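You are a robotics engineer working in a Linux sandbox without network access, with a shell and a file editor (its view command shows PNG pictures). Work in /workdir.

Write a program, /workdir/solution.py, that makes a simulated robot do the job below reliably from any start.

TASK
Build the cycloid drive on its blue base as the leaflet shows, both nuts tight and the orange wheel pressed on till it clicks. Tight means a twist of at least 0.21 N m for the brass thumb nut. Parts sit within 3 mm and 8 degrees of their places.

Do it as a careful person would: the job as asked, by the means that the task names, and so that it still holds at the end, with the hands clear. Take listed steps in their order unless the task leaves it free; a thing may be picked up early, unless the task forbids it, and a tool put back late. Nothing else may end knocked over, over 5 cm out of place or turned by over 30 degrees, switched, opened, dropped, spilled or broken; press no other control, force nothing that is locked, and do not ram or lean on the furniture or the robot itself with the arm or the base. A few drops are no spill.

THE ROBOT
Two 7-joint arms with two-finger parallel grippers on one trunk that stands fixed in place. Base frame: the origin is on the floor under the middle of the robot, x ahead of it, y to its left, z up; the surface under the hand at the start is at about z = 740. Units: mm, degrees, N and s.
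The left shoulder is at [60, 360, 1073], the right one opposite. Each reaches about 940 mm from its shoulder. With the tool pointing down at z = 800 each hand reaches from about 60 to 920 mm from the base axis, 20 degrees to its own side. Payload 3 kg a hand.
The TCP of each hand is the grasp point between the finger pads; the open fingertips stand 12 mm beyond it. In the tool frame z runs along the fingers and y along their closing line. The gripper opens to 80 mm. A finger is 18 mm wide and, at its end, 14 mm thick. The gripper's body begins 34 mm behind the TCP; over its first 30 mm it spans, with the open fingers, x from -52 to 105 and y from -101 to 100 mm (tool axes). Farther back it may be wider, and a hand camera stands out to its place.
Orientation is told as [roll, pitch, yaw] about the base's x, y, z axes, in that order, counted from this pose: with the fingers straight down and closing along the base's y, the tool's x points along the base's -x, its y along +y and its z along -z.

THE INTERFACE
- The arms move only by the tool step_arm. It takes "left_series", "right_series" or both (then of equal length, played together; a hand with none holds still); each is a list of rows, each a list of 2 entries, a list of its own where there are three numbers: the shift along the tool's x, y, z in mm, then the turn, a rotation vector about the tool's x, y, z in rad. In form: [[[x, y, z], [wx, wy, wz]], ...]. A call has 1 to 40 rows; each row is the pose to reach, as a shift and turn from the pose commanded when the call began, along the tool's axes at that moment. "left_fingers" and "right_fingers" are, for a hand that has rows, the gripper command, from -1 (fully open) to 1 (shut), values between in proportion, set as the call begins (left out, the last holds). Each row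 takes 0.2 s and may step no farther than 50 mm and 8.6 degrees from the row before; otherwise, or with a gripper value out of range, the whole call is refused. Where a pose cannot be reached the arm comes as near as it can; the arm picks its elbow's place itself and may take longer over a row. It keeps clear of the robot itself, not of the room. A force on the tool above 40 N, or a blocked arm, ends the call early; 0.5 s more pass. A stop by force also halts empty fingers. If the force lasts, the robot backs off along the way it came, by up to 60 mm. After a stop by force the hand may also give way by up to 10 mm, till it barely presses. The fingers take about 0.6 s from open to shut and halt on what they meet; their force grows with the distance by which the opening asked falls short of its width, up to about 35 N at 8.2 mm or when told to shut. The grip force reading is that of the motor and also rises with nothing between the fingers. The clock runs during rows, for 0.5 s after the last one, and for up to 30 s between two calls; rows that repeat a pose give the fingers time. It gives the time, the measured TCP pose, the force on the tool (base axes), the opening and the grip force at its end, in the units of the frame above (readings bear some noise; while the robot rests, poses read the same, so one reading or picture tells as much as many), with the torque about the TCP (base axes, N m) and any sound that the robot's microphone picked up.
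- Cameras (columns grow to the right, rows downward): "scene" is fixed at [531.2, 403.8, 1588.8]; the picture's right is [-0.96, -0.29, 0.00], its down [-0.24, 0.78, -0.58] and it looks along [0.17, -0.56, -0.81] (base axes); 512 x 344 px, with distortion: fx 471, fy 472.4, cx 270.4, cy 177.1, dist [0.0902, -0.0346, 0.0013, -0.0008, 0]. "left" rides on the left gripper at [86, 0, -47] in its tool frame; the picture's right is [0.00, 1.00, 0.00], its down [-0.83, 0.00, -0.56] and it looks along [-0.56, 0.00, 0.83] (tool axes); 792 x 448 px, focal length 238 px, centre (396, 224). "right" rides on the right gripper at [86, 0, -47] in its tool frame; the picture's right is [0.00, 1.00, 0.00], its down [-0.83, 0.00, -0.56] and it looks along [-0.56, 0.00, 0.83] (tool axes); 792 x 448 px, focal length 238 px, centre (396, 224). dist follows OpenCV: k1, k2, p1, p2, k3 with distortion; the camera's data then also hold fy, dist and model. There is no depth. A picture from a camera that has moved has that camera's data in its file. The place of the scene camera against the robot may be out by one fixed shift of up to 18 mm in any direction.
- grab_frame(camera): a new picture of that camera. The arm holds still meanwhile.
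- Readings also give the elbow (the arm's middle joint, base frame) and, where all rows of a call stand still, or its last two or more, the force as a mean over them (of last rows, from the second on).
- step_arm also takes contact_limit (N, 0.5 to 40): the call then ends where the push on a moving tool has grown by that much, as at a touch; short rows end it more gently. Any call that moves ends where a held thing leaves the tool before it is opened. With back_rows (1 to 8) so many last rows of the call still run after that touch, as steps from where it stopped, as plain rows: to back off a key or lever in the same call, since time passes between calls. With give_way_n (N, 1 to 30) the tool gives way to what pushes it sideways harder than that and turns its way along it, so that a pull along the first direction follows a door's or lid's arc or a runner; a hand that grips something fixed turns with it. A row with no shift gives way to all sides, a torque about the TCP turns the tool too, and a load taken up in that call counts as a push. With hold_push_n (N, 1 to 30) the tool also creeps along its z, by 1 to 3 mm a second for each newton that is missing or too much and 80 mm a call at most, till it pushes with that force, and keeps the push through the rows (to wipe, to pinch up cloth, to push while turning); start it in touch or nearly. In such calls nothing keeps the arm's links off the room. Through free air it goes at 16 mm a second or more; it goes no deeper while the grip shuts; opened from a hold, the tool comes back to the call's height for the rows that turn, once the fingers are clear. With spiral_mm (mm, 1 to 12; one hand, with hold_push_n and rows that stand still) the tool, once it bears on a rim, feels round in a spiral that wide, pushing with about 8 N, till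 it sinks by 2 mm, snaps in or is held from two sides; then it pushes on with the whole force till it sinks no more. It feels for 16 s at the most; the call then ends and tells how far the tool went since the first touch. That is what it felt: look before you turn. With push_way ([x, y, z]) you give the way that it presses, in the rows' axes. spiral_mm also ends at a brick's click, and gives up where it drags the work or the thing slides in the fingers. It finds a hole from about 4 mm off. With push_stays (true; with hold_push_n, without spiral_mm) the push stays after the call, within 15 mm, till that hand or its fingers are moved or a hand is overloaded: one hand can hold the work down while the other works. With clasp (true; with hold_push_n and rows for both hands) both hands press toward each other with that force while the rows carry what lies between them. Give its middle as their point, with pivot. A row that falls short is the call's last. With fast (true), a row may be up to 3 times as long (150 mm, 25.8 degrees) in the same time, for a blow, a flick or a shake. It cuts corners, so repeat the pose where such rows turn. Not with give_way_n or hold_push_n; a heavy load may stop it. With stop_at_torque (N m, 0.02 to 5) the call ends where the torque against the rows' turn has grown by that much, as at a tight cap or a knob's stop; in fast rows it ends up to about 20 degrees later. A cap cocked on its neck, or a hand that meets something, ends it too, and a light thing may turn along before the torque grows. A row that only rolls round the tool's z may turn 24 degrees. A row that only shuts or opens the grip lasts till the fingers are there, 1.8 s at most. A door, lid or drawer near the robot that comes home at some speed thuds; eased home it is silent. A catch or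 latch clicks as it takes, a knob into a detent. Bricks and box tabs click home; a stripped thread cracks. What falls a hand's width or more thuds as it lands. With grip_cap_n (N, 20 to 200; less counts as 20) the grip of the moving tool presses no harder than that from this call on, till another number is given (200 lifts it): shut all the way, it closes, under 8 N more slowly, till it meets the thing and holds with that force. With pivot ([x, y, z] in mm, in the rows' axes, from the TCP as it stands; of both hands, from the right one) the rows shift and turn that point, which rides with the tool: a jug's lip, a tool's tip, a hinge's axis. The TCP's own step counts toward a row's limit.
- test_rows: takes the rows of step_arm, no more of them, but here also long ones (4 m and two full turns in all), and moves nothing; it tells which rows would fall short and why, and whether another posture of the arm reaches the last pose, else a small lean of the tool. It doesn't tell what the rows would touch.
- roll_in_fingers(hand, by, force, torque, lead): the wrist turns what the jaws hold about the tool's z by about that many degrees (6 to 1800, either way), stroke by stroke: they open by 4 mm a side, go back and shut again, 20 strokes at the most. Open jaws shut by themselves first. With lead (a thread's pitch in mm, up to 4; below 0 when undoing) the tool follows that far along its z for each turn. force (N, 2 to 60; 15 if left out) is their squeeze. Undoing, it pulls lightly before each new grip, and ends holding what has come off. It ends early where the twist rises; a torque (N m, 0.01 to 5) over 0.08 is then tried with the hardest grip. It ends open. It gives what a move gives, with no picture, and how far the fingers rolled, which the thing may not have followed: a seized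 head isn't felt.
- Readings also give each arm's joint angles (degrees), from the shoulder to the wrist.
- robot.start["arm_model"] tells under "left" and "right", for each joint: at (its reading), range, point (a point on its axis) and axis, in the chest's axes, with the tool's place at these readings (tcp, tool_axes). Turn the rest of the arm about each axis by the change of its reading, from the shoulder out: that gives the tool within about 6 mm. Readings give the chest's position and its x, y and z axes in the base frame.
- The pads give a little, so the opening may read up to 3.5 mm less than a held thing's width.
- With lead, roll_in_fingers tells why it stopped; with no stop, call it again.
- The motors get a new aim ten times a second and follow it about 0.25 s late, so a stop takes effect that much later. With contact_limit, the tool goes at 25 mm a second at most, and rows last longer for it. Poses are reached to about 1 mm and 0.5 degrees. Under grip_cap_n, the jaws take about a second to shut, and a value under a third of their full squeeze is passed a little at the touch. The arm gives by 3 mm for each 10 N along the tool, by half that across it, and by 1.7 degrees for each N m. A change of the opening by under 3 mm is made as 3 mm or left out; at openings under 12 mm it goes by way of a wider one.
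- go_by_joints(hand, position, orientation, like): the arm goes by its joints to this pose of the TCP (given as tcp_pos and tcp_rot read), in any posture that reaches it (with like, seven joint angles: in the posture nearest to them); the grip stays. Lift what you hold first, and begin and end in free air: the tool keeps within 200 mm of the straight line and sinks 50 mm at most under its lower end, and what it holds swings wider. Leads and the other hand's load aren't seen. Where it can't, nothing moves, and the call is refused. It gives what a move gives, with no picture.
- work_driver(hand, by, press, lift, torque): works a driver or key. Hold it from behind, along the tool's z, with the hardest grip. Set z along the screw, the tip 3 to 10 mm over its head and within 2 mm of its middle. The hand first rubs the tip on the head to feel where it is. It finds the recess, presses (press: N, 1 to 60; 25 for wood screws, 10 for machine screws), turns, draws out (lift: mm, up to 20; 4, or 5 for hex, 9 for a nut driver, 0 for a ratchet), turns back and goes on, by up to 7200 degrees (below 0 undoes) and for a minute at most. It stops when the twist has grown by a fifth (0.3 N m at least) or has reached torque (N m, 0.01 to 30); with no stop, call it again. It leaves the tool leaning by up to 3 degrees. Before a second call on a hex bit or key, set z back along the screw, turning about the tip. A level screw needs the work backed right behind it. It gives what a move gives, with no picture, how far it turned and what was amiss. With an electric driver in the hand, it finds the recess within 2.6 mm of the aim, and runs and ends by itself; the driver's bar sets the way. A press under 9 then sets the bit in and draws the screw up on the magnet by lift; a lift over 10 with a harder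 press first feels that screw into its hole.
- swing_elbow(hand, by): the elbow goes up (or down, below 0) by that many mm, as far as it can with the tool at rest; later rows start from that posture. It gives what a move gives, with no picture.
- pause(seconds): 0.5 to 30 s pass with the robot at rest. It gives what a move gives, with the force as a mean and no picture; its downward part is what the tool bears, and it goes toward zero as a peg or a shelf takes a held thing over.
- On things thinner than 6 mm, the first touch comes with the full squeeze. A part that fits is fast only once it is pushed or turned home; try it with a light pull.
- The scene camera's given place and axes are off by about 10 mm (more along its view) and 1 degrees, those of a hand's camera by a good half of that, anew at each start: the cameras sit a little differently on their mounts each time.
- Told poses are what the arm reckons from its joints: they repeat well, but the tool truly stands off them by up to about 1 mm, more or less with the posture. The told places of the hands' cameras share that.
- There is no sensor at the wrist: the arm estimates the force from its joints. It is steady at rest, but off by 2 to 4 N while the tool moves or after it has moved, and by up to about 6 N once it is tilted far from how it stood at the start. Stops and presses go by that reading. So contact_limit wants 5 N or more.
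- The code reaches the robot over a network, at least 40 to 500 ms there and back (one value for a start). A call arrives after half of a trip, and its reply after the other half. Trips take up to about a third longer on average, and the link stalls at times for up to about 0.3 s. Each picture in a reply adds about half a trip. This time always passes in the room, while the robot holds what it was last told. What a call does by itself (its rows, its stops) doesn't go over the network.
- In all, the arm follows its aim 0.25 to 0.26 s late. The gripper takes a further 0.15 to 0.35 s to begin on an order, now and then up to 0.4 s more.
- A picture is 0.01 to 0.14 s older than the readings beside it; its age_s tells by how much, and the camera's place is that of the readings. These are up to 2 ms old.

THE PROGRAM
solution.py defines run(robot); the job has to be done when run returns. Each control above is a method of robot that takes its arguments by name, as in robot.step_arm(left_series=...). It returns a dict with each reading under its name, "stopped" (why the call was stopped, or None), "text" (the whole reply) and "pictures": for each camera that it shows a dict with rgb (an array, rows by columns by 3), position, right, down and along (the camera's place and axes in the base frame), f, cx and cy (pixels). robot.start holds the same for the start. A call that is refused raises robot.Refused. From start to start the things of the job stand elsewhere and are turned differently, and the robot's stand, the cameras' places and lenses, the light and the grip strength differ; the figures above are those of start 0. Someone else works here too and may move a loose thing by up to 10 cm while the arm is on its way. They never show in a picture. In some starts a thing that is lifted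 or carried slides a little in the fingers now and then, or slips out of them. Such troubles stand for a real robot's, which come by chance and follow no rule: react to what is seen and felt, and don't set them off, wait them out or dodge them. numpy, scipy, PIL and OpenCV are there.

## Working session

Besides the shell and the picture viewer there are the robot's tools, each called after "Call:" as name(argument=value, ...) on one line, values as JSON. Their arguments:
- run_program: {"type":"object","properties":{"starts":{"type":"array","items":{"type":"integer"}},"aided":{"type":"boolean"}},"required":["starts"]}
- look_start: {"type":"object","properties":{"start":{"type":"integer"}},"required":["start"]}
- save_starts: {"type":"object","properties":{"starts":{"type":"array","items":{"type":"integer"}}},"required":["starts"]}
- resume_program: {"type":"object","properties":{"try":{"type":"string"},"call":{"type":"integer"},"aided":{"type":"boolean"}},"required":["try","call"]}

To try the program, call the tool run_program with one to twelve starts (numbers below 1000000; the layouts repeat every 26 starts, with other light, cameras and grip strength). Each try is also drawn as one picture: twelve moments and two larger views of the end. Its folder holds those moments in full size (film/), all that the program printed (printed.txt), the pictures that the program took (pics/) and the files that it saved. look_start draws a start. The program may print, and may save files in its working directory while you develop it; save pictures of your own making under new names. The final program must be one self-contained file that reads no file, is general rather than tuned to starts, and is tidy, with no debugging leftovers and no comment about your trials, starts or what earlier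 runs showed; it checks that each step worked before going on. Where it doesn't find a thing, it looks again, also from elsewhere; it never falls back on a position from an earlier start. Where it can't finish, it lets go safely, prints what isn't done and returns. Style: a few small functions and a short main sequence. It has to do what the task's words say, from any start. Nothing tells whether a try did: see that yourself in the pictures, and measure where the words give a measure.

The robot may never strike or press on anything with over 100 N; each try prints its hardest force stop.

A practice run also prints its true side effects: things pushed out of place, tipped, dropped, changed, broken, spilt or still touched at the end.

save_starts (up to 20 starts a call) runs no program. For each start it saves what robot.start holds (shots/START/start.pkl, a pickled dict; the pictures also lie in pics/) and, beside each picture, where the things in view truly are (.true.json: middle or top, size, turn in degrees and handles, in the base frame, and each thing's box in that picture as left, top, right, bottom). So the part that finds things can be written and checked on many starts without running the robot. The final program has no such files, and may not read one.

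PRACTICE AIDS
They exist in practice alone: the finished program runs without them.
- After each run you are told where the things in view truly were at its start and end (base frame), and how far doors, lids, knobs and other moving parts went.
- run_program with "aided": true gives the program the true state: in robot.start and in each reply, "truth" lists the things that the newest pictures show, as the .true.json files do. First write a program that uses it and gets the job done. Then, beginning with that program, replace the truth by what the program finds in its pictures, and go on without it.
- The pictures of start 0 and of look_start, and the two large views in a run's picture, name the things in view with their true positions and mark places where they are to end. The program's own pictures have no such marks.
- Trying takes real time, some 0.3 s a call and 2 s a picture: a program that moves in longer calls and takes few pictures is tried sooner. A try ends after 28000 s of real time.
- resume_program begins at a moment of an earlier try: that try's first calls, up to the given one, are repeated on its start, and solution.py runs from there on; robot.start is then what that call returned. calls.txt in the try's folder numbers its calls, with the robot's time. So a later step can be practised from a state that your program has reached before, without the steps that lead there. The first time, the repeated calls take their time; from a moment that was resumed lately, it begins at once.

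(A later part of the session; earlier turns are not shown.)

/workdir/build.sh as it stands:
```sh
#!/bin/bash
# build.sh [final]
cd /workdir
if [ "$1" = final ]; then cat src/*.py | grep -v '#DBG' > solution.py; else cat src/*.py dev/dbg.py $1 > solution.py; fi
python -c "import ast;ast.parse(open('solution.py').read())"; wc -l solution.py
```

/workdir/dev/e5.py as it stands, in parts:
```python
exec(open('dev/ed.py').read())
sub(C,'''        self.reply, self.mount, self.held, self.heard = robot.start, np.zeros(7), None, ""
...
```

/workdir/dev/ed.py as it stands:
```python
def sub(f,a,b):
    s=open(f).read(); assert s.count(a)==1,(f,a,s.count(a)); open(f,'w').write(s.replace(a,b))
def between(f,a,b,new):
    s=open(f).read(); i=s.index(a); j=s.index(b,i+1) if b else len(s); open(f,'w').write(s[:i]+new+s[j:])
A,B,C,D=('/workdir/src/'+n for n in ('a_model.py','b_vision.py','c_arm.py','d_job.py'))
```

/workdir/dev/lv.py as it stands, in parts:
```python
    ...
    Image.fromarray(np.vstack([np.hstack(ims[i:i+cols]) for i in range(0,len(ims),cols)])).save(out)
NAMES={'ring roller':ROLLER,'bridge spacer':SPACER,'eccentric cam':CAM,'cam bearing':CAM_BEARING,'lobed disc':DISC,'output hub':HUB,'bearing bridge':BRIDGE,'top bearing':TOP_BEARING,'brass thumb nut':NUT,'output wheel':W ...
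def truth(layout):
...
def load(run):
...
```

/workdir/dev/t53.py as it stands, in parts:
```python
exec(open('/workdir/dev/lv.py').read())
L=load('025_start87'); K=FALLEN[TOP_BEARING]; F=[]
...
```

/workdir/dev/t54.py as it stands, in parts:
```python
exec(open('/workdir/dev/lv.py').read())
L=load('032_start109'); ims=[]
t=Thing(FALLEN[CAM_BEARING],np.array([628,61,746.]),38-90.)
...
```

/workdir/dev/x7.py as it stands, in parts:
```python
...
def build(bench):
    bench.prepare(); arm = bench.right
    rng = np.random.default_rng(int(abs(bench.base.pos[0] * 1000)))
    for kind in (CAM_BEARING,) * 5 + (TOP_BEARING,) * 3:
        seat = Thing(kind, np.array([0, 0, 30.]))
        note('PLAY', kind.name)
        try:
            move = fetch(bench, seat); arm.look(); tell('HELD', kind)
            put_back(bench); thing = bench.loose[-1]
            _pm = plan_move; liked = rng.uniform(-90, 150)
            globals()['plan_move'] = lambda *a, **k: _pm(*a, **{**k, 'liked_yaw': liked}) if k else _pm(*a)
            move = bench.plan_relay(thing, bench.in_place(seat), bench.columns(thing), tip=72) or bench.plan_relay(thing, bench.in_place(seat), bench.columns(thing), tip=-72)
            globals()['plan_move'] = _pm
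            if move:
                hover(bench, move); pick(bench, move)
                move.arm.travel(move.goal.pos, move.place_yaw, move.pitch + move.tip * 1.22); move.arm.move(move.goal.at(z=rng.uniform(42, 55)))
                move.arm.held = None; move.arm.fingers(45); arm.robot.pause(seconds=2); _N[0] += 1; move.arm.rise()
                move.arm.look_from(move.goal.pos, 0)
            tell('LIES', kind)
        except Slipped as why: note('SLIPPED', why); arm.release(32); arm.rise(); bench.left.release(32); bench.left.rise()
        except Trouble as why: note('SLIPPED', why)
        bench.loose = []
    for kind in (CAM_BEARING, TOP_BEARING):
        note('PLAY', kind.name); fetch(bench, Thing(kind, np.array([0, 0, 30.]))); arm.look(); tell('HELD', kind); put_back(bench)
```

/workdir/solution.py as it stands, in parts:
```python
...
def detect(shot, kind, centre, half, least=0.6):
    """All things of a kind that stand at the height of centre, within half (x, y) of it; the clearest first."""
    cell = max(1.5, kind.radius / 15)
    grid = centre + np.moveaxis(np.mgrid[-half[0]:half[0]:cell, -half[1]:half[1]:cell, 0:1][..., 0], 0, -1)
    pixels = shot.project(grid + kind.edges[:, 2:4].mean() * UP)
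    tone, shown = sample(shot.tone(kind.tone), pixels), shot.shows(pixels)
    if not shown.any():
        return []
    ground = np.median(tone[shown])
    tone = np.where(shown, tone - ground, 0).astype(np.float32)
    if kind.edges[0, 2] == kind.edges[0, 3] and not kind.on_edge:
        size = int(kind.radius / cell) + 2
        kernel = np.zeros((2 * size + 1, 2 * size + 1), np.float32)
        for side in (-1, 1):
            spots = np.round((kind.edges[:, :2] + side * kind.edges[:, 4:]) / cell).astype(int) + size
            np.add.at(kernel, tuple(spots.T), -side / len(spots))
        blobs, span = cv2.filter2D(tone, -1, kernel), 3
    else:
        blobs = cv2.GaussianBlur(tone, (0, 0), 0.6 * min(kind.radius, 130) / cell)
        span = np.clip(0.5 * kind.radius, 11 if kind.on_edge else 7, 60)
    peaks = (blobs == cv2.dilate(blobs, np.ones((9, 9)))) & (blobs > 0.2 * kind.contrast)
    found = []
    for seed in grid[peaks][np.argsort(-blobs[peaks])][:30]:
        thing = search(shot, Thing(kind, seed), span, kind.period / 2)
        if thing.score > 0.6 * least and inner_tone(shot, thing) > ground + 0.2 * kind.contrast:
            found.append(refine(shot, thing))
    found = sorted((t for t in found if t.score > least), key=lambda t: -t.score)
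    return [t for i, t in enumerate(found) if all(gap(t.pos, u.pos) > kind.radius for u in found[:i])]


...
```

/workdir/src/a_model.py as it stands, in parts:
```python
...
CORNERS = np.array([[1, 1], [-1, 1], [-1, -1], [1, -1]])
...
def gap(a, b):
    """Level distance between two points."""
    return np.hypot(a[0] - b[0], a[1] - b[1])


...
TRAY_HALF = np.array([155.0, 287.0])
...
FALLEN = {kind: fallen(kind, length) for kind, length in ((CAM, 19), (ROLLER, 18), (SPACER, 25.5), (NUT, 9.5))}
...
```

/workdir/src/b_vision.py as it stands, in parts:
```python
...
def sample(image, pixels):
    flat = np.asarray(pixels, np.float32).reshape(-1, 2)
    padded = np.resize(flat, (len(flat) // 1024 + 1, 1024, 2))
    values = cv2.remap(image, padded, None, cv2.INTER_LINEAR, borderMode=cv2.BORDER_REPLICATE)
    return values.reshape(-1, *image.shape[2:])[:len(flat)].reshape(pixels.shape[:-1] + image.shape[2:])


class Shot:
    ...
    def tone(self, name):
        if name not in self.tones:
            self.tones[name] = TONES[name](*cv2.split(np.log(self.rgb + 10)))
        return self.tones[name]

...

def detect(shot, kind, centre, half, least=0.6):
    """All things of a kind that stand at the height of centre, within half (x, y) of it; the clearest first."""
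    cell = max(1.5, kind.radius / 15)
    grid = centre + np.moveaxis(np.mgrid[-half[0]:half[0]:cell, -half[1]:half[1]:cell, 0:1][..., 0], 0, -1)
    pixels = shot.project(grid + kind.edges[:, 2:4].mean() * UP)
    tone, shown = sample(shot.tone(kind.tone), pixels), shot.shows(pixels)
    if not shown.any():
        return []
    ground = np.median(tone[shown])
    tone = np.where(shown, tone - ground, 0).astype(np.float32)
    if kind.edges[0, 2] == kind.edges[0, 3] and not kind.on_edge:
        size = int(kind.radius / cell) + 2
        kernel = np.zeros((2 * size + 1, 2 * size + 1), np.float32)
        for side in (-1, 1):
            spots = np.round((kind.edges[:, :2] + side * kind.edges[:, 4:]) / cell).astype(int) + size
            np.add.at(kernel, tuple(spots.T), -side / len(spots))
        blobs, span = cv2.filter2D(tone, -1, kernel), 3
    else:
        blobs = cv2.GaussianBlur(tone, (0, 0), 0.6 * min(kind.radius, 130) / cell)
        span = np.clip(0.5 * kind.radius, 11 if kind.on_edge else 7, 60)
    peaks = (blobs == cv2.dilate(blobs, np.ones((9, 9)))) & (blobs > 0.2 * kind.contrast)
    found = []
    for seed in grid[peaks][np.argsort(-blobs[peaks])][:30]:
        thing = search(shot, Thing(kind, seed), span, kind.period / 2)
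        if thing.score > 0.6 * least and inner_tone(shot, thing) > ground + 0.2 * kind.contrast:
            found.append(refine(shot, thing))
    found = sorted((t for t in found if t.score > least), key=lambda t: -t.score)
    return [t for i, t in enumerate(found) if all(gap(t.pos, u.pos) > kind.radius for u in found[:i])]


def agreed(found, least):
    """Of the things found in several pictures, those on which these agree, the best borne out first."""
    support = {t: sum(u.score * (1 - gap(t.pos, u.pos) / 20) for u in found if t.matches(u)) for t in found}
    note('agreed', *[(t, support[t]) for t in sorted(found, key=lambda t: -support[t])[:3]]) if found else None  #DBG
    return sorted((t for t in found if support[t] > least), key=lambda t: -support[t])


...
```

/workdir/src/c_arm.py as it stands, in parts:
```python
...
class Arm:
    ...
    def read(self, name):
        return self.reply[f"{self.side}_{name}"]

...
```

View /workdir/pics/a.png

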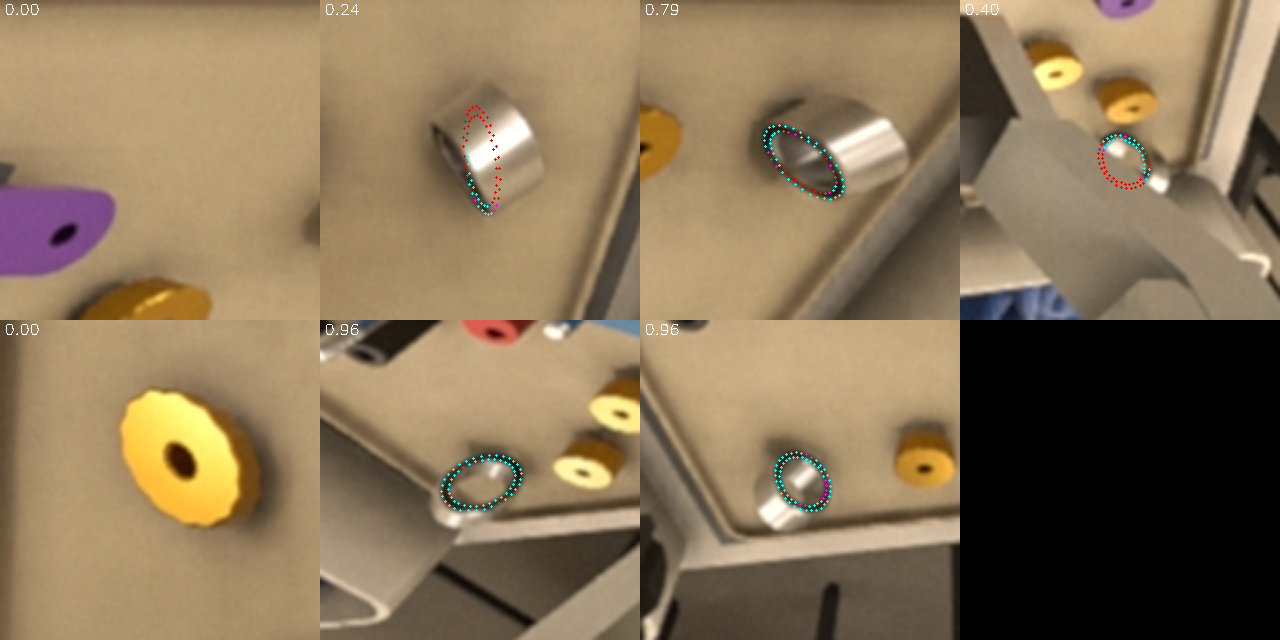

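```bash
cd /workdir; cat dev/t53.py; cat > dev/t55.py <<'E'
exec(open('/workdir/dev/lv.py').read())
import inspect
src=open('/workdir/src/b_vision.py').read(); src=src[src.index('def detect'):src.index('def agreed')]
variants={'old':src,
 'abs':src.replace("blobs = cv2.GaussianBlur(tone,","blobs = cv2.GaussianBlur(abs(tone) if kind.on_edge else tone,"),
 'grey':src.replace("blobs = cv2.GaussianBlur(tone,","b=sample(shot.tone('beige'),pixels); blobs = cv2.GaussianBlur(np.where(shown,np.median(b[shown])-b,0) if kind.on_edge else tone,")}
for run in ('032_start109','032_start111'):
    L=load(run)
    res={k:[0,0,0,0.] for k in variants}
    idx=[i for i in range(len(L)) if L.S[i]['tag']=='look_from' and L.S[i]['truth'] and any('bearing' in x['name'] and 'bridge' not in x['name'] and x['tilt']==90 for x in L.S[i]['truth'])]
    if run.endswith('109'): idx=list(range(10,17))+[i for i in idx if i>90]
    for i in idx[:24]:
        v=L[i]
        T=[x for x in L.S[i]['truth'] if 'bearing' in x['name'] and 'bridge' not in x['name'] and x['tilt']==90]
        if run.endswith('109') and i<20: T=[dict(name='cam bearing',centre=[628,61,762])]
        for x in T:
            kind=FALLEN[NAMES[x['name']]]
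            for k,s in variants.items():
                exec(s); t0=time.time()
                F=detect(v,kind,np.array([735,-178,746.]),TRAY_HALF+20,0.7); res[k][3]+=time.time()-t0
                res[k][0]+=1; res[k][1]+=any(gap(f.pos,x['centre'])<4 for f in F); res[k][2]+=sum(gap(f.pos,x['centre'])>=4 for f in F)
    print(run,res)
E
python dev/t55.py
```

```text
exec(open('/workdir/dev/lv.py').read())
L=load('025_start87'); K=FALLEN[TOP_BEARING]; F=[]
for i,d in enumerate(L.S):
    t=[x for x in d['truth'] or [] if x['name']=='top bearing' and x['tilt']>80]
    if t and i<70:
        s=L[i]; t0=time.time(); f=detect(s,K,np.array([735.5,-175,746]),TRAY_HALF+20,0.5); u=detect(s,TOP_BEARING,np.array([735.5,-175,746]),TRAY_HALF+20,0.5); F+=f
        print(i,d['tag'],[(x.pos[:2].round(1).tolist(),round(x.yaw),round(float(x.score),2)) for x in f],[round(float(x.score),2) for x in u],round(time.time()-t0,1))
print(t); print([(x.pos,x.yaw) for x in agreed(F,.75)[:1]])
032_start109 {'old': [32, 4, np.int64(0), 33.23233604431152], 'abs': [32, 7, np.int64(0), 38.89682149887085], 'grey': [32, 3, np.int64(0), 35.98130536079407]}
032_start111 {'old': [24, 11, np.int64(0), 29.943370580673218], 'abs': [24, 10, np.int64(0), 31.714435338974], 'grey': [24, 3, np.int64(0), 22.40950083732605]}
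```

```bash
cd /workdir; python - <<'E'
s=open('dev/t55.py').read()
a=s.index("variants="); b=s.index("for run in")
s=s[:a]+'''A=src.replace("blobs = cv2.GaussianBlur(tone,","blobs = cv2.GaussianBlur(abs(tone) if kind.on_edge else tone,")
J=lambda s,d,sp:s.replace("11 if kind.on_edge else 7",str(sp)).replace("for seed in grid[peaks][np.argsort(-blobs[peaks])][:30]:",f"for seed in (grid[peaks][np.argsort(-blobs[peaks])][:30,None]+np.c_[CORNERS*{d},np.zeros(4)]).reshape(-1,3):").replace('0.5 * kind.radius','0.1 * kind.radius')
variants={'absJ':J(A,7,7),'J':J(src,7,7),'abs0':A.replace("blobs > 0.2 * kind","blobs > 0.1 * kind").replace(':30]',':45]')}
'''+s[b:]
open('dev/t56.py','w').write(s)
E
python dev/t56.py
```

```text
Still running in the background as job /tmp/bash_jobs.1000/8e0d775fabee (pid 10594).
```

```bash
sleep 120; cat /tmp/bash_jobs.1000/8e0d775fabee/stdout /tmp/bash_jobs.1000/8e0d775fabee/stderr
```

```text
(no output)
```

```bash
cd /workdir; ./build.sh; sleep 45; cat /tmp/bash_jobs.1000/8e0d775fabee/stdout
```

```text
1277 solution.py
```

Call:
run_program(starts=[110,107,88,86], aided=true)

```text
start 110: the program ran to its end; ended at 830 s after 525 calls; force stops 0; side effects: none; picture: runs/033_start110/film.png
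truly, at the start (base frame, mm): ring roller middle [845.0, 65.0, 755.0], turned -90.0 degrees; ring roller middle [845.0, 13.0, 755.0], turned -90.0 degrees; ring roller middle [845.0, -39.0, 755.0], turned -90.0 degrees; ring roller middle [793.0, 65.0, 755.0], turned -90.0 degrees; ring roller middle [793.0, 13.0, 755.0], turned -90.0 degrees; ring roller middle [793.0, -39.0, 755.0], turned -90.0 degrees; bridge spacer middle [735.0, 65.0, 759.0], turned -90.0 degrees; bridge spacer middle [735.0, 13.0, 759.0], turned -90.0 degrees; eccentric cam middle [735.0, -39.0, 755.0], turned -90.0 degrees; cam bearing middle [635.0, 60.0, 754.0], turned 180.0 degrees; lobed disc middle [743.0, -318.0, 755.0], turned 91.0 degrees; output hub middle [708.0, -424.0, 771.0], turned 90.0 degrees; bearing bridge middle [640.0, -175.0, 760.0], turned -90.0 degrees; top bearing middle [646.0, -334.0, 751.0], turned 97.0 degrees; brass thumb nut middle [630.0, 0.0, 753.0], turned 180.0 degrees; brass thumb nut middle [670.0, -50.0, 753.0], turned 180.0 degrees
truly, at the end (base frame, mm): ring roller middle [744.0, -171.0, 805.0], turned -71.0 degrees; ring roller middle [765.0, -212.0, 805.0], turned -35.0 degrees; ring roller middle [770.0, -132.0, 805.0], turned 62.0 degrees; ring roller middle [815.0, -135.0, 805.0], turned -15.0 degrees; ring roller middle [836.0, -176.0, 805.0], turned -133.0 degrees; bridge spacer middle [785.0, -243.0, 809.0], turned -91.0 degrees; bridge spacer middle [795.0, -103.0, 809.0], turned -19.0 degrees; lobed disc middle [795.0, -172.0, 805.0], turned 125.0 degrees; output hub middle [790.0, -174.0, 823.0], turned 125.0 degrees; bearing bridge middle [790.0, -174.0, 825.0], turned -94.0 degrees; top bearing middle [791.0, -174.0, 829.0],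 turned 73.0 degrees; brass thumb nut middle [785.0, -243.0, 837.0], turned -82.0 degrees; brass thumb nut middle [795.0, -104.0, 837.0], turned -103.0 degrees; output wheel middle [790.0, -174.0, 844.0], turned -90.0 degrees; yellow wiping cloth middle [637.0, -577.0, 758.0], its own corners [[712.0, -525.0, 745.0], [578.0, -519.0, 745.0], [574.0, -632.0, 745.0], [696.0, -636.0, 745.0]], 30% lying open; blue t-shirt middle [722.0, 279.0, 756.0], its own corners (two of the hem, then the upper outer ends) [[564.0, 375.0, 763.0], [870.0, 415.0, 765.0], [878.0, 243.0, 768.0], [564.0, 232.0, 781.0]], the middle of its top edge [717.0, 147.0, 766.0], 45% lying open
The nut bore a twist of 0.33 N m.
The nut bore a twist of 0.27 N m.
The drive is built.

start 107: the program ran to its end; ended at 771 s after 515 calls; force stops 0; side effects: none; picture: runs/033_start107/film.png
truly, at the start (base frame, mm): ring roller middle [845.0, 65.0, 755.0], turned -90.0 degrees; ring roller middle [845.0, 13.0, 755.0], turned -90.0 degrees; ring roller middle [845.0, -39.0, 755.0], turned -90.0 degrees; ring roller middle [793.0, 65.0, 755.0], turned -90.0 degrees; ring roller middle [793.0, 13.0, 755.0], turned -90.0 degrees; ring roller middle [793.0, -39.0, 755.0], turned -90.0 degrees; bridge spacer middle [735.0, 65.0, 759.0], turned -90.0 degrees; bridge spacer middle [735.0, 13.0, 759.0], turned -90.0 degrees; eccentric cam middle [735.0, -39.0, 755.0], turned -90.0 degrees; cam bearing middle [635.0, 60.0, 754.0], turned 180.0 degrees; lobed disc middle [818.0, -376.0, 755.0], turned -75.0 degrees; output hub middle [717.0, -375.0, 771.0], turned -90.0 degrees; bearing bridge middle [640.0, -175.0, 760.0], turned -90.0 degrees; top bearing middle [761.0,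 -300.0, 751.0], turned 173.0 degrees; brass thumb nut middle [630.0, 0.0, 753.0], turned 180.0 degrees; brass thumb nut middle [670.0, -50.0, 753.0], turned 180.0 degrees
truly, at the end (base frame, mm): ring roller middle [742.0, -174.0, 805.0], turned -72.0 degrees; ring roller middle [765.0, -214.0, 805.0], turned -33.0 degrees; ring roller middle [810.0, -214.0, 805.0], turned -177.0 degrees; ring roller middle [764.0, -134.0, 805.0], turned -170.0 degrees; ring roller middle [810.0, -134.0, 805.0], turned 5.0 degrees; ring roller middle [833.0, -174.0, 805.0], turned -132.0 degrees; bridge spacer middle [787.0, -244.0, 809.0], turned -86.0 degrees; bridge spacer middle [788.0, -104.0, 809.0], turned -46.0 degrees; lobed disc middle [789.0, -173.0, 805.0], turned -90.0 degrees; output hub middle [788.0, -174.0, 823.0], turned -91.0 degrees; bearing bridge middle [788.0, -174.0, 825.0], turned -90.0 degrees; top bearing middle [788.0, -174.0, 829.0], turned 79.0 degrees; brass thumb nut middle [788.0, -244.0, 837.0], turned -82.0 degrees; brass thumb nut middle [788.0, -104.0, 837.0], turned -104.0 degrees; output wheel middle [788.0, -174.0, 844.0], turned -49.0 degrees; yellow wiping cloth middle [637.0, -577.0, 758.0], its own corners [[712.0, -525.0, 745.0], [578.0, -519.0, 745.0], [574.0, -632.0, 745.0], [696.0, -636.0, 745.0]], 30% lying open
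The nut bore a twist of 0.45 N m.
The nut bore a twist of 0.37 N m.
The drive is built.

start 88: the program ran to its end; ended at 841 s after 527 calls; force stops 0; side effects: none; picture: runs/033_start88/film.png
truly, at the start (base frame, mm): ring roller middle [845.0, 115.0, 755.0], turned -90.0 degrees; ring roller middle [845.0, 63.0, 755.0], turned -90.0 degrees; ring roller middle [845.0, 11.0, 755.0], turned -90.0 degrees; ring roller middle [793.0, 115.0, 755.0], turned -90.0 degrees; ring roller middle [793.0, 63.0, 755.0], turned -90.0 degrees; ring roller middle [793.0, 11.0, 755.0], turned -90.0 degrees; bridge spacer middle [735.0, 115.0, 759.0], turned -90.0 degrees; bridge spacer middle [735.0, 63.0, 759.0], turned -90.0 degrees; eccentric cam middle [735.0, 11.0, 755.0], turned -90.0 degrees; cam bearing middle [635.0, 110.0, 754.0], turned 180.0 degrees; lobed disc middle [818.0, -326.0, 755.0], turned -75.0 degrees; output hub middle [717.0, -325.0, 771.0], turned -90.0 degrees; bearing bridge middle [640.0, -125.0, 760.0], turned -90.0 degrees; top bearing middle [698.0, -229.0, 751.0], turned -39.0 degrees; brass thumb nut middle [630.0, 50.0, 753.0], turned 180.0 degrees; brass thumb nut middle [670.0, 0.0, 753.0], turned 180.0 degrees
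truly, at the end (base frame, mm): ring roller middle [743.0, -122.0, 805.0], turned 13.0 degrees; ring roller middle [764.0, -162.0, 805.0], turned 178.0 degrees; ring roller middle [810.0, -163.0, 805.0], turned -42.0 degrees; ring roller middle [767.0, -83.0, 805.0], turned -84.0 degrees; ring roller middle [812.0, -84.0, 805.0], turned 131.0 degrees; bridge spacer middle [786.0, -193.0, 809.0], turned -64.0 degrees; bridge spacer middle [791.0, -54.0, 809.0], turned -52.0 degrees; lobed disc middle [789.0, -123.0, 805.0], turned -90.0 degrees; output hub middle [789.0, -123.0, 823.0], turned -18.0 degrees; bearing bridge middle [789.0, -123.0, 825.0], turned -92.0 degrees; top bearing middle [789.0, -123.0, 829.0], turned -38.0 degrees; brass thumb nut middle [786.0, -193.0, 837.0], turned -79.0 degrees; brass thumb nut middle [791.0, -53.0, 837.0], turned -104.0 degrees; output wheel middle [789.0, -123.0, 844.0], turned -90.0 degrees; yellow wiping cloth middle [637.0, -527.0, 758.0], its own corners [[713.0, -475.0, 745.0], [578.0, -469.0, 745.0], [574.0, -582.0, 745.0], [696.0, -586.0, 745.0]], 30% lying open; blue t-shirt middle [722.0, 329.0, 756.0], its own corners (two of the hem, then the upper outer ends) [[564.0, 425.0, 763.0], [870.0, 465.0, 765.0], [878.0, 293.0, 768.0], [564.0, 282.0, 781.0]], the middle of its top edge [717.0, 197.0, 766.0], 45% lying open
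The nut bore a twist of 0.26 N m.
The nut bore a twist of 0.32 N m.
The drive is built.

start 86: the program ran to its end; ended at 867 s after 459 calls; force stops 0; side effects: none; picture: runs/033_start86/film.png
truly, at the start (base frame, mm): ring roller middle [845.0, -35.0, 755.0], turned -90.0 degrees; ring roller middle [845.0, -87.0, 755.0], turned -90.0 degrees; ring roller middle [845.0, -139.0, 755.0], turned -90.0 degrees; ring roller middle [793.0, -35.0, 755.0], turned -90.0 degrees; ring roller middle [793.0, -87.0, 755.0], turned -90.0 degrees; ring roller middle [793.0, -139.0, 755.0], turned -90.0 degrees; bridge spacer middle [735.0, -35.0, 759.0], turned -90.0 degrees; bridge spacer middle [735.0, -87.0, 759.0], turned -90.0 degrees; eccentric cam middle [735.0, -139.0, 755.0], turned -90.0 degrees; cam bearing middle [635.0, -40.0, 754.0], turned 180.0 degrees; lobed disc middle [850.0, -462.0, 755.0], turned 130.0 degrees; output hub middle [717.0, -475.0, 771.0], turned -90.0 degrees; bearing bridge middle [640.0, -275.0, 760.0], turned -90.0 degrees; top bearing middle [717.0, -397.0, 751.0], turned -117.0 degrees; brass thumb nut middle [630.0, -100.0, 753.0], turned 180.0 degrees; brass thumb nut middle [670.0, -150.0, 753.0], turned 180.0 degrees
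truly, at the end (base frame, mm): ring roller middle [744.0, -275.0, 805.0], turned -77.0 degrees; ring roller middle [767.0, -315.0, 805.0], turned -35.0 degrees; ring roller middle [768.0, -236.0, 805.0], turned -34.0 degrees; ring roller middle [812.0, -316.0, 805.0], turned -70.0 degrees; ring roller middle [813.0, -236.0, 805.0], turned -39.0 degrees; ring roller middle [836.0, -277.0, 805.0], turned -127.0 degrees; bridge spacer middle [789.0, -346.0, 809.0], turned -94.0 degrees; bridge spacer middle [791.0, -206.0, 809.0], turned -89.0 degrees; eccentric cam middle [793.0, -276.0, 805.0], turned -89.0 degrees; cam bearing middle [793.0, -275.0, 804.0], turned -113.0 degrees; lobed disc middle [791.0, -275.0, 805.0], turned -94.0 degrees; output hub middle [790.0, -276.0, 823.0], turned -167.0 degrees; bearing bridge middle [790.0, -276.0, 825.0], turned -91.0 degrees; top bearing middle [791.0, -276.0, 829.0], turned -119.0 degrees; brass thumb nut middle [791.0, -206.0, 837.0], turned -95.0 degrees; brass thumb nut middle [789.0, -346.0, 837.0], turned -86.0 degrees
The nut bore a twist of 0.53 N m.
The nut bore a twist of 0.43 N m.
The drive is built.
```

```bash
cd /workdir; cat /tmp/bash_jobs.1000/8e0d775fabee/stdout; python dev/nuts.py 033; grep -h "# follow\|# TRUTH" runs/033_start110/log.txt | paste - - | cut -c1-210 | head -24
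```

```text
032_start109 {'absJ': [32, 9, np.int64(0), 216.65732216835022], 'J': [32, 5, np.int64(0), 180.21719074249268], 'abs0': [32, 7, np.int64(0), 63.03753161430359]}
032_start111 {'absJ': [24, 10, np.int64(0), 202.25230073928833], 'J': [24, 12, np.int64(0), 184.00658106803894], 'abs0': [24, 13, np.int64(0), 48.87749910354614]}
033_start107  [  0.  - grip 35.0 left -0.33  849.9 wrings 0 -80.0 -83.0 over 22.0
033_start107  [ 0.  70 grip 35.1 left -0.11  849.8 wrings 0 -96.0 -104.0 over 29.0
033_start110  [  0.  - grip 24.2 left -0.58  849.5 wrings 0 -80.0 -81.0 over 19.0
033_start110  [ 0.  70 grip 23.6 left -0.36  850.2 wrings 0 -101.0 -103.0 over 20.0
033_start86  [  0.  - grip 41.9 left 0.17  849.7 wrings 0 -80.0 -86.0 over 26.0
033_start86  [ 0.  70 grip 42.1 left 0.09  850.1 wrings 0 -89.0 -95.0 over 25.0
033_start88  [  0.  - grip 29.9 left -0.47  850.4 wrings 0 -80.0 -77.0 over 17.0
033_start88  [ 0.  70 grip 30.0 left -0.26  850.5 wrings 0 -100.0 -104.0 over 22.0
# follow <nut [ 788.52 -246.31  829.63] 0.1 s0.94> [-2.19 -1.08  0.  ]	# TRUTH [('bearing ', [790.0, -176.0], -90.0), ('brass th', [790.0, -246.0], -69.0)]
# follow <nut [ 787.83 -246.5   829.63] 0.1 s0.98> [-0.69 -0.18  0.  ]	# TRUTH [('bearing ', [790.0, -176.0], -90.0), ('brass th', [790.0, -246.0], -70.0)]
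# follow <nut [ 787.7  -246.34  829.63] 0.1 s0.97> [-0.13  0.15  0.  ]	# TRUTH [('bearing ', [790.0, -176.0], -90.0), ('brass th', [790.0, -246.0], -70.0)]
# follow <nut [ 787.75 -246.13  829.63] 0.1 s0.96> [0.05 0.21 0.  ]	# TRUTH [('bearing ', [791.0, -176.0], -90.0), ('brass th', [790.0, -246.0], -71.0)]
# follow <nut [ 787.38 -246.16  829.63] 0.1 s0.96> [-0.37 -0.03  0.  ]	# TRUTH [('bearing ', [790.0, -176.0], -90.0), ('brass th', [789.0, -246.0], -73.0)]
# follow <nut [ 785.97 -246.17  829.63] 0.1 s0.87> [-1.42 -0.01  0.  ]	# TRUTH [('bearing ', [790.0, -176.0], -91.0), ('brass th', [788.0, -246.0], -75.0)]
# follow <nut [ 785.61 -247.49  829.63] 0.1 s0.92> [-0.35 -1.32  0.  ]	# TRUTH [('bearing ', [790.0, -177.0], -92.0), ('brass th', [787.0, -246.0], -76.0)]
# follow <nut [ 785.56 -247.45  829.63] 0.1 s0.91> [-0.05  0.04  0.  ]	# TRUTH [('bearing ', [790.0, -177.0], -92.0), ('brass th', [787.0, -247.0], -77.0)]
# follow <nut [ 785.17 -247.35  829.63] 0.1 s0.94> [-0.39  0.1   0.  ]	# TRUTH [('bearing ', [790.0, -177.0], -92.0), ('brass th', [787.0, -247.0], -79.0)]
# follow <nut [ 784.71 -247.33  829.63] 0.1 s0.96> [-0.47  0.02  0.  ]	# TRUTH [('bearing ', [790.0, -177.0], -92.0), ('brass th', [787.0, -247.0], -79.0)]
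# follow <nut [ 784.52 -247.18  829.63] 0.1 s0.97> [-0.18  0.16  0.  ]	# TRUTH [('bearing ', [790.0, -177.0], -92.0), ('brass th', [786.0, -247.0], -79.0)]
# follow <nut [ 783.96 -246.91  829.63] 0.1 s0.88> [-0.56  0.27  0.  ]	# TRUTH [('bearing ', [790.0, -177.0], -92.0), ('brass th', [786.0, -247.0], -80.0)]
# follow <nut [ 784.36 -247.92  829.64] 0.1 s0.93> [ 0.4  -1.01  0.  ]	# TRUTH [('bearing ', [790.0, -177.0], -92.0), ('brass th', [786.0, -247.0], -80.0)]
# follow <nut [ 784.28 -247.83  829.64] 0.1 s0.93> [-0.07  0.09  0.  ]	# TRUTH [('bearing ', [790.0, -177.0], -92.0), ('brass th', [786.0, -247.0], -80.0)]
# follow <nut [ 784.37 -247.58  829.64] 0.1 s0.92> [0.09 0.25 0.  ]	# TRUTH [('bearing ', [790.0, -177.0], -92.0), ('brass th', [786.0, -247.0], -81.0)]
# follow <nut [ 790.38 -107.04  829.51] -2.0 s0.89> [-1.56  0.1   0.  ]	# TRUTH [('bearing ', [790.0, -176.0], -92.0), ('brass th', [792.0, -106.0], -92.0)]
# follow <nut [ 790.36 -106.92  829.51] -2.0 s0.91> [-0.02  0.11  0.  ]	# TRUTH [('bearing ', [790.0, -176.0], -92.0), ('brass th', [792.0, -106.0], -93.0)]
# follow <nut [ 790.29 -106.63  829.51] -2.0 s0.88> [-0.07  0.29  0.  ]	# TRUTH [('bearing ', [790.0, -176.0], -92.0), ('brass th', [792.0, -106.0], -93.0)]
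# follow <nut [ 790.78 -106.08  829.51] -2.0 s0.92> [0.49 0.55 0.  ]	# TRUTH [('bearing ', [790.0, -176.0], -92.0), ('brass th', [792.0, -106.0], -94.0)]
# follow <nut [ 791.06 -105.82  829.51] -2.0 s0.94> [0.29 0.27 0.  ]	# TRUTH [('bearing ', [790.0, -175.0], -93.0), ('brass th', [793.0, -105.0], -96.0)]
# follow <nut [ 791.05 -106.32  829.51] -2.0 s0.94> [-0.02 -0.5   0.  ]	# TRUTH [('bearing ', [790.0, -175.0], -93.0), ('brass th', [792.0, -105.0], -99.0)]
# follow <nut [ 792.18 -105.82  829.51] -2.0 s0.95> [1.13 0.5  0.  ]	# TRUTH [('bearing ', [790.0, -175.0], -93.0), ('brass th', [794.0, -105.0], -100.0)]
# follow <nut [ 792.29 -105.04  829.51] -2.0 s0.94> [0.11 0.78 0.  ]	# TRUTH [('bearing ', [790.0, -174.0], -93.0), ('brass th', [794.0, -104.0], -101.0)]
# follow <nut [ 792.83 -105.    829.51] -2.0 s0.90> [0.54 0.04 0.  ]	# TRUTH [('bearing ', [790.0, -174.0], -94.0), ('brass th', [794.0, -104.0], -102.0)]
```

```bash
cd /workdir; python - <<'E'
exec(open('dev/ed.py').read())
sub(B,"""        blobs = cv2.GaussianBlur(tone, (0, 0), 0.6 * min(kind.radius, 130) / cell)
""","""        if kind.on_edge:     # its bare metal is streaked light and dark
            tone = 2 * abs(tone)
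        blobs = cv2.GaussianBlur(tone, (0, 0), 0.6 * min(kind.radius, 130) / cell)
""")
E
sed -i 's/^variants=.*/variants={"old":src}/; /^ .abs.:/d; /^ .grey.:/d' dev/t55.py; python dev/t55.py
grep -h -o "heard[^']*" runs/033_*/log.txt | sort | uniq -c
./build.sh final; awk 'length>120' solution.py; python -m pyflakes solution.py 2>&1 | head; grep -n "note\|DBG" solution.py
```

```text
032_start109 {'old': [32, 7, np.int64(0), 30.66589856147766]}
032_start111 {'old': [24, 10, np.int64(0), 23.758427143096924]}
      4 heard: snap
1225 solution.py
python3.13: No module named pyflakes
```

```bash
cd /workdir; cat > dev/unused.py <<'E'
import ast,re,collections
s=open('/workdir/solution.py').read(); t=ast.parse(s)
names=set()
for n in ast.walk(t):
    if isinstance(n,(ast.FunctionDef,ast.ClassDef)): names.add(n.name)
    if isinstance(n,ast.Name) and isinstance(n.ctx,ast.Store): names.add(n.id)
    if isinstance(n,ast.alias): names.add((n.asname or n.name).split('.')[0])
    if isinstance(n,ast.arg): names.add(n.arg)
    if isinstance(n,ast.Attribute) and isinstance(n.ctx,ast.Store): names.add(n.attr)
c=collections.Counter(re.findall(r'\w+',s))
print([n for n in names if c[n]<2])
for f in ast.walk(t):
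    if isinstance(f,ast.FunctionDef):
        st={n.id for n in ast.walk(f) if isinstance(n,ast.Name) and isinstance(n.ctx,ast.Store)}|{a.arg for a in f.args.args}
        ld={n.id for n in ast.walk(f) if isinstance(n,ast.Name) and isinstance(n.ctx,ast.Load)}
        if st-ld-{'_','self'}: print(f.name,st-ld-{'_','self'})
E
python dev/unused.py; cp solution.py final_034.py; rm -rf src_034; cp -r src src_034
```

```text
[]
```

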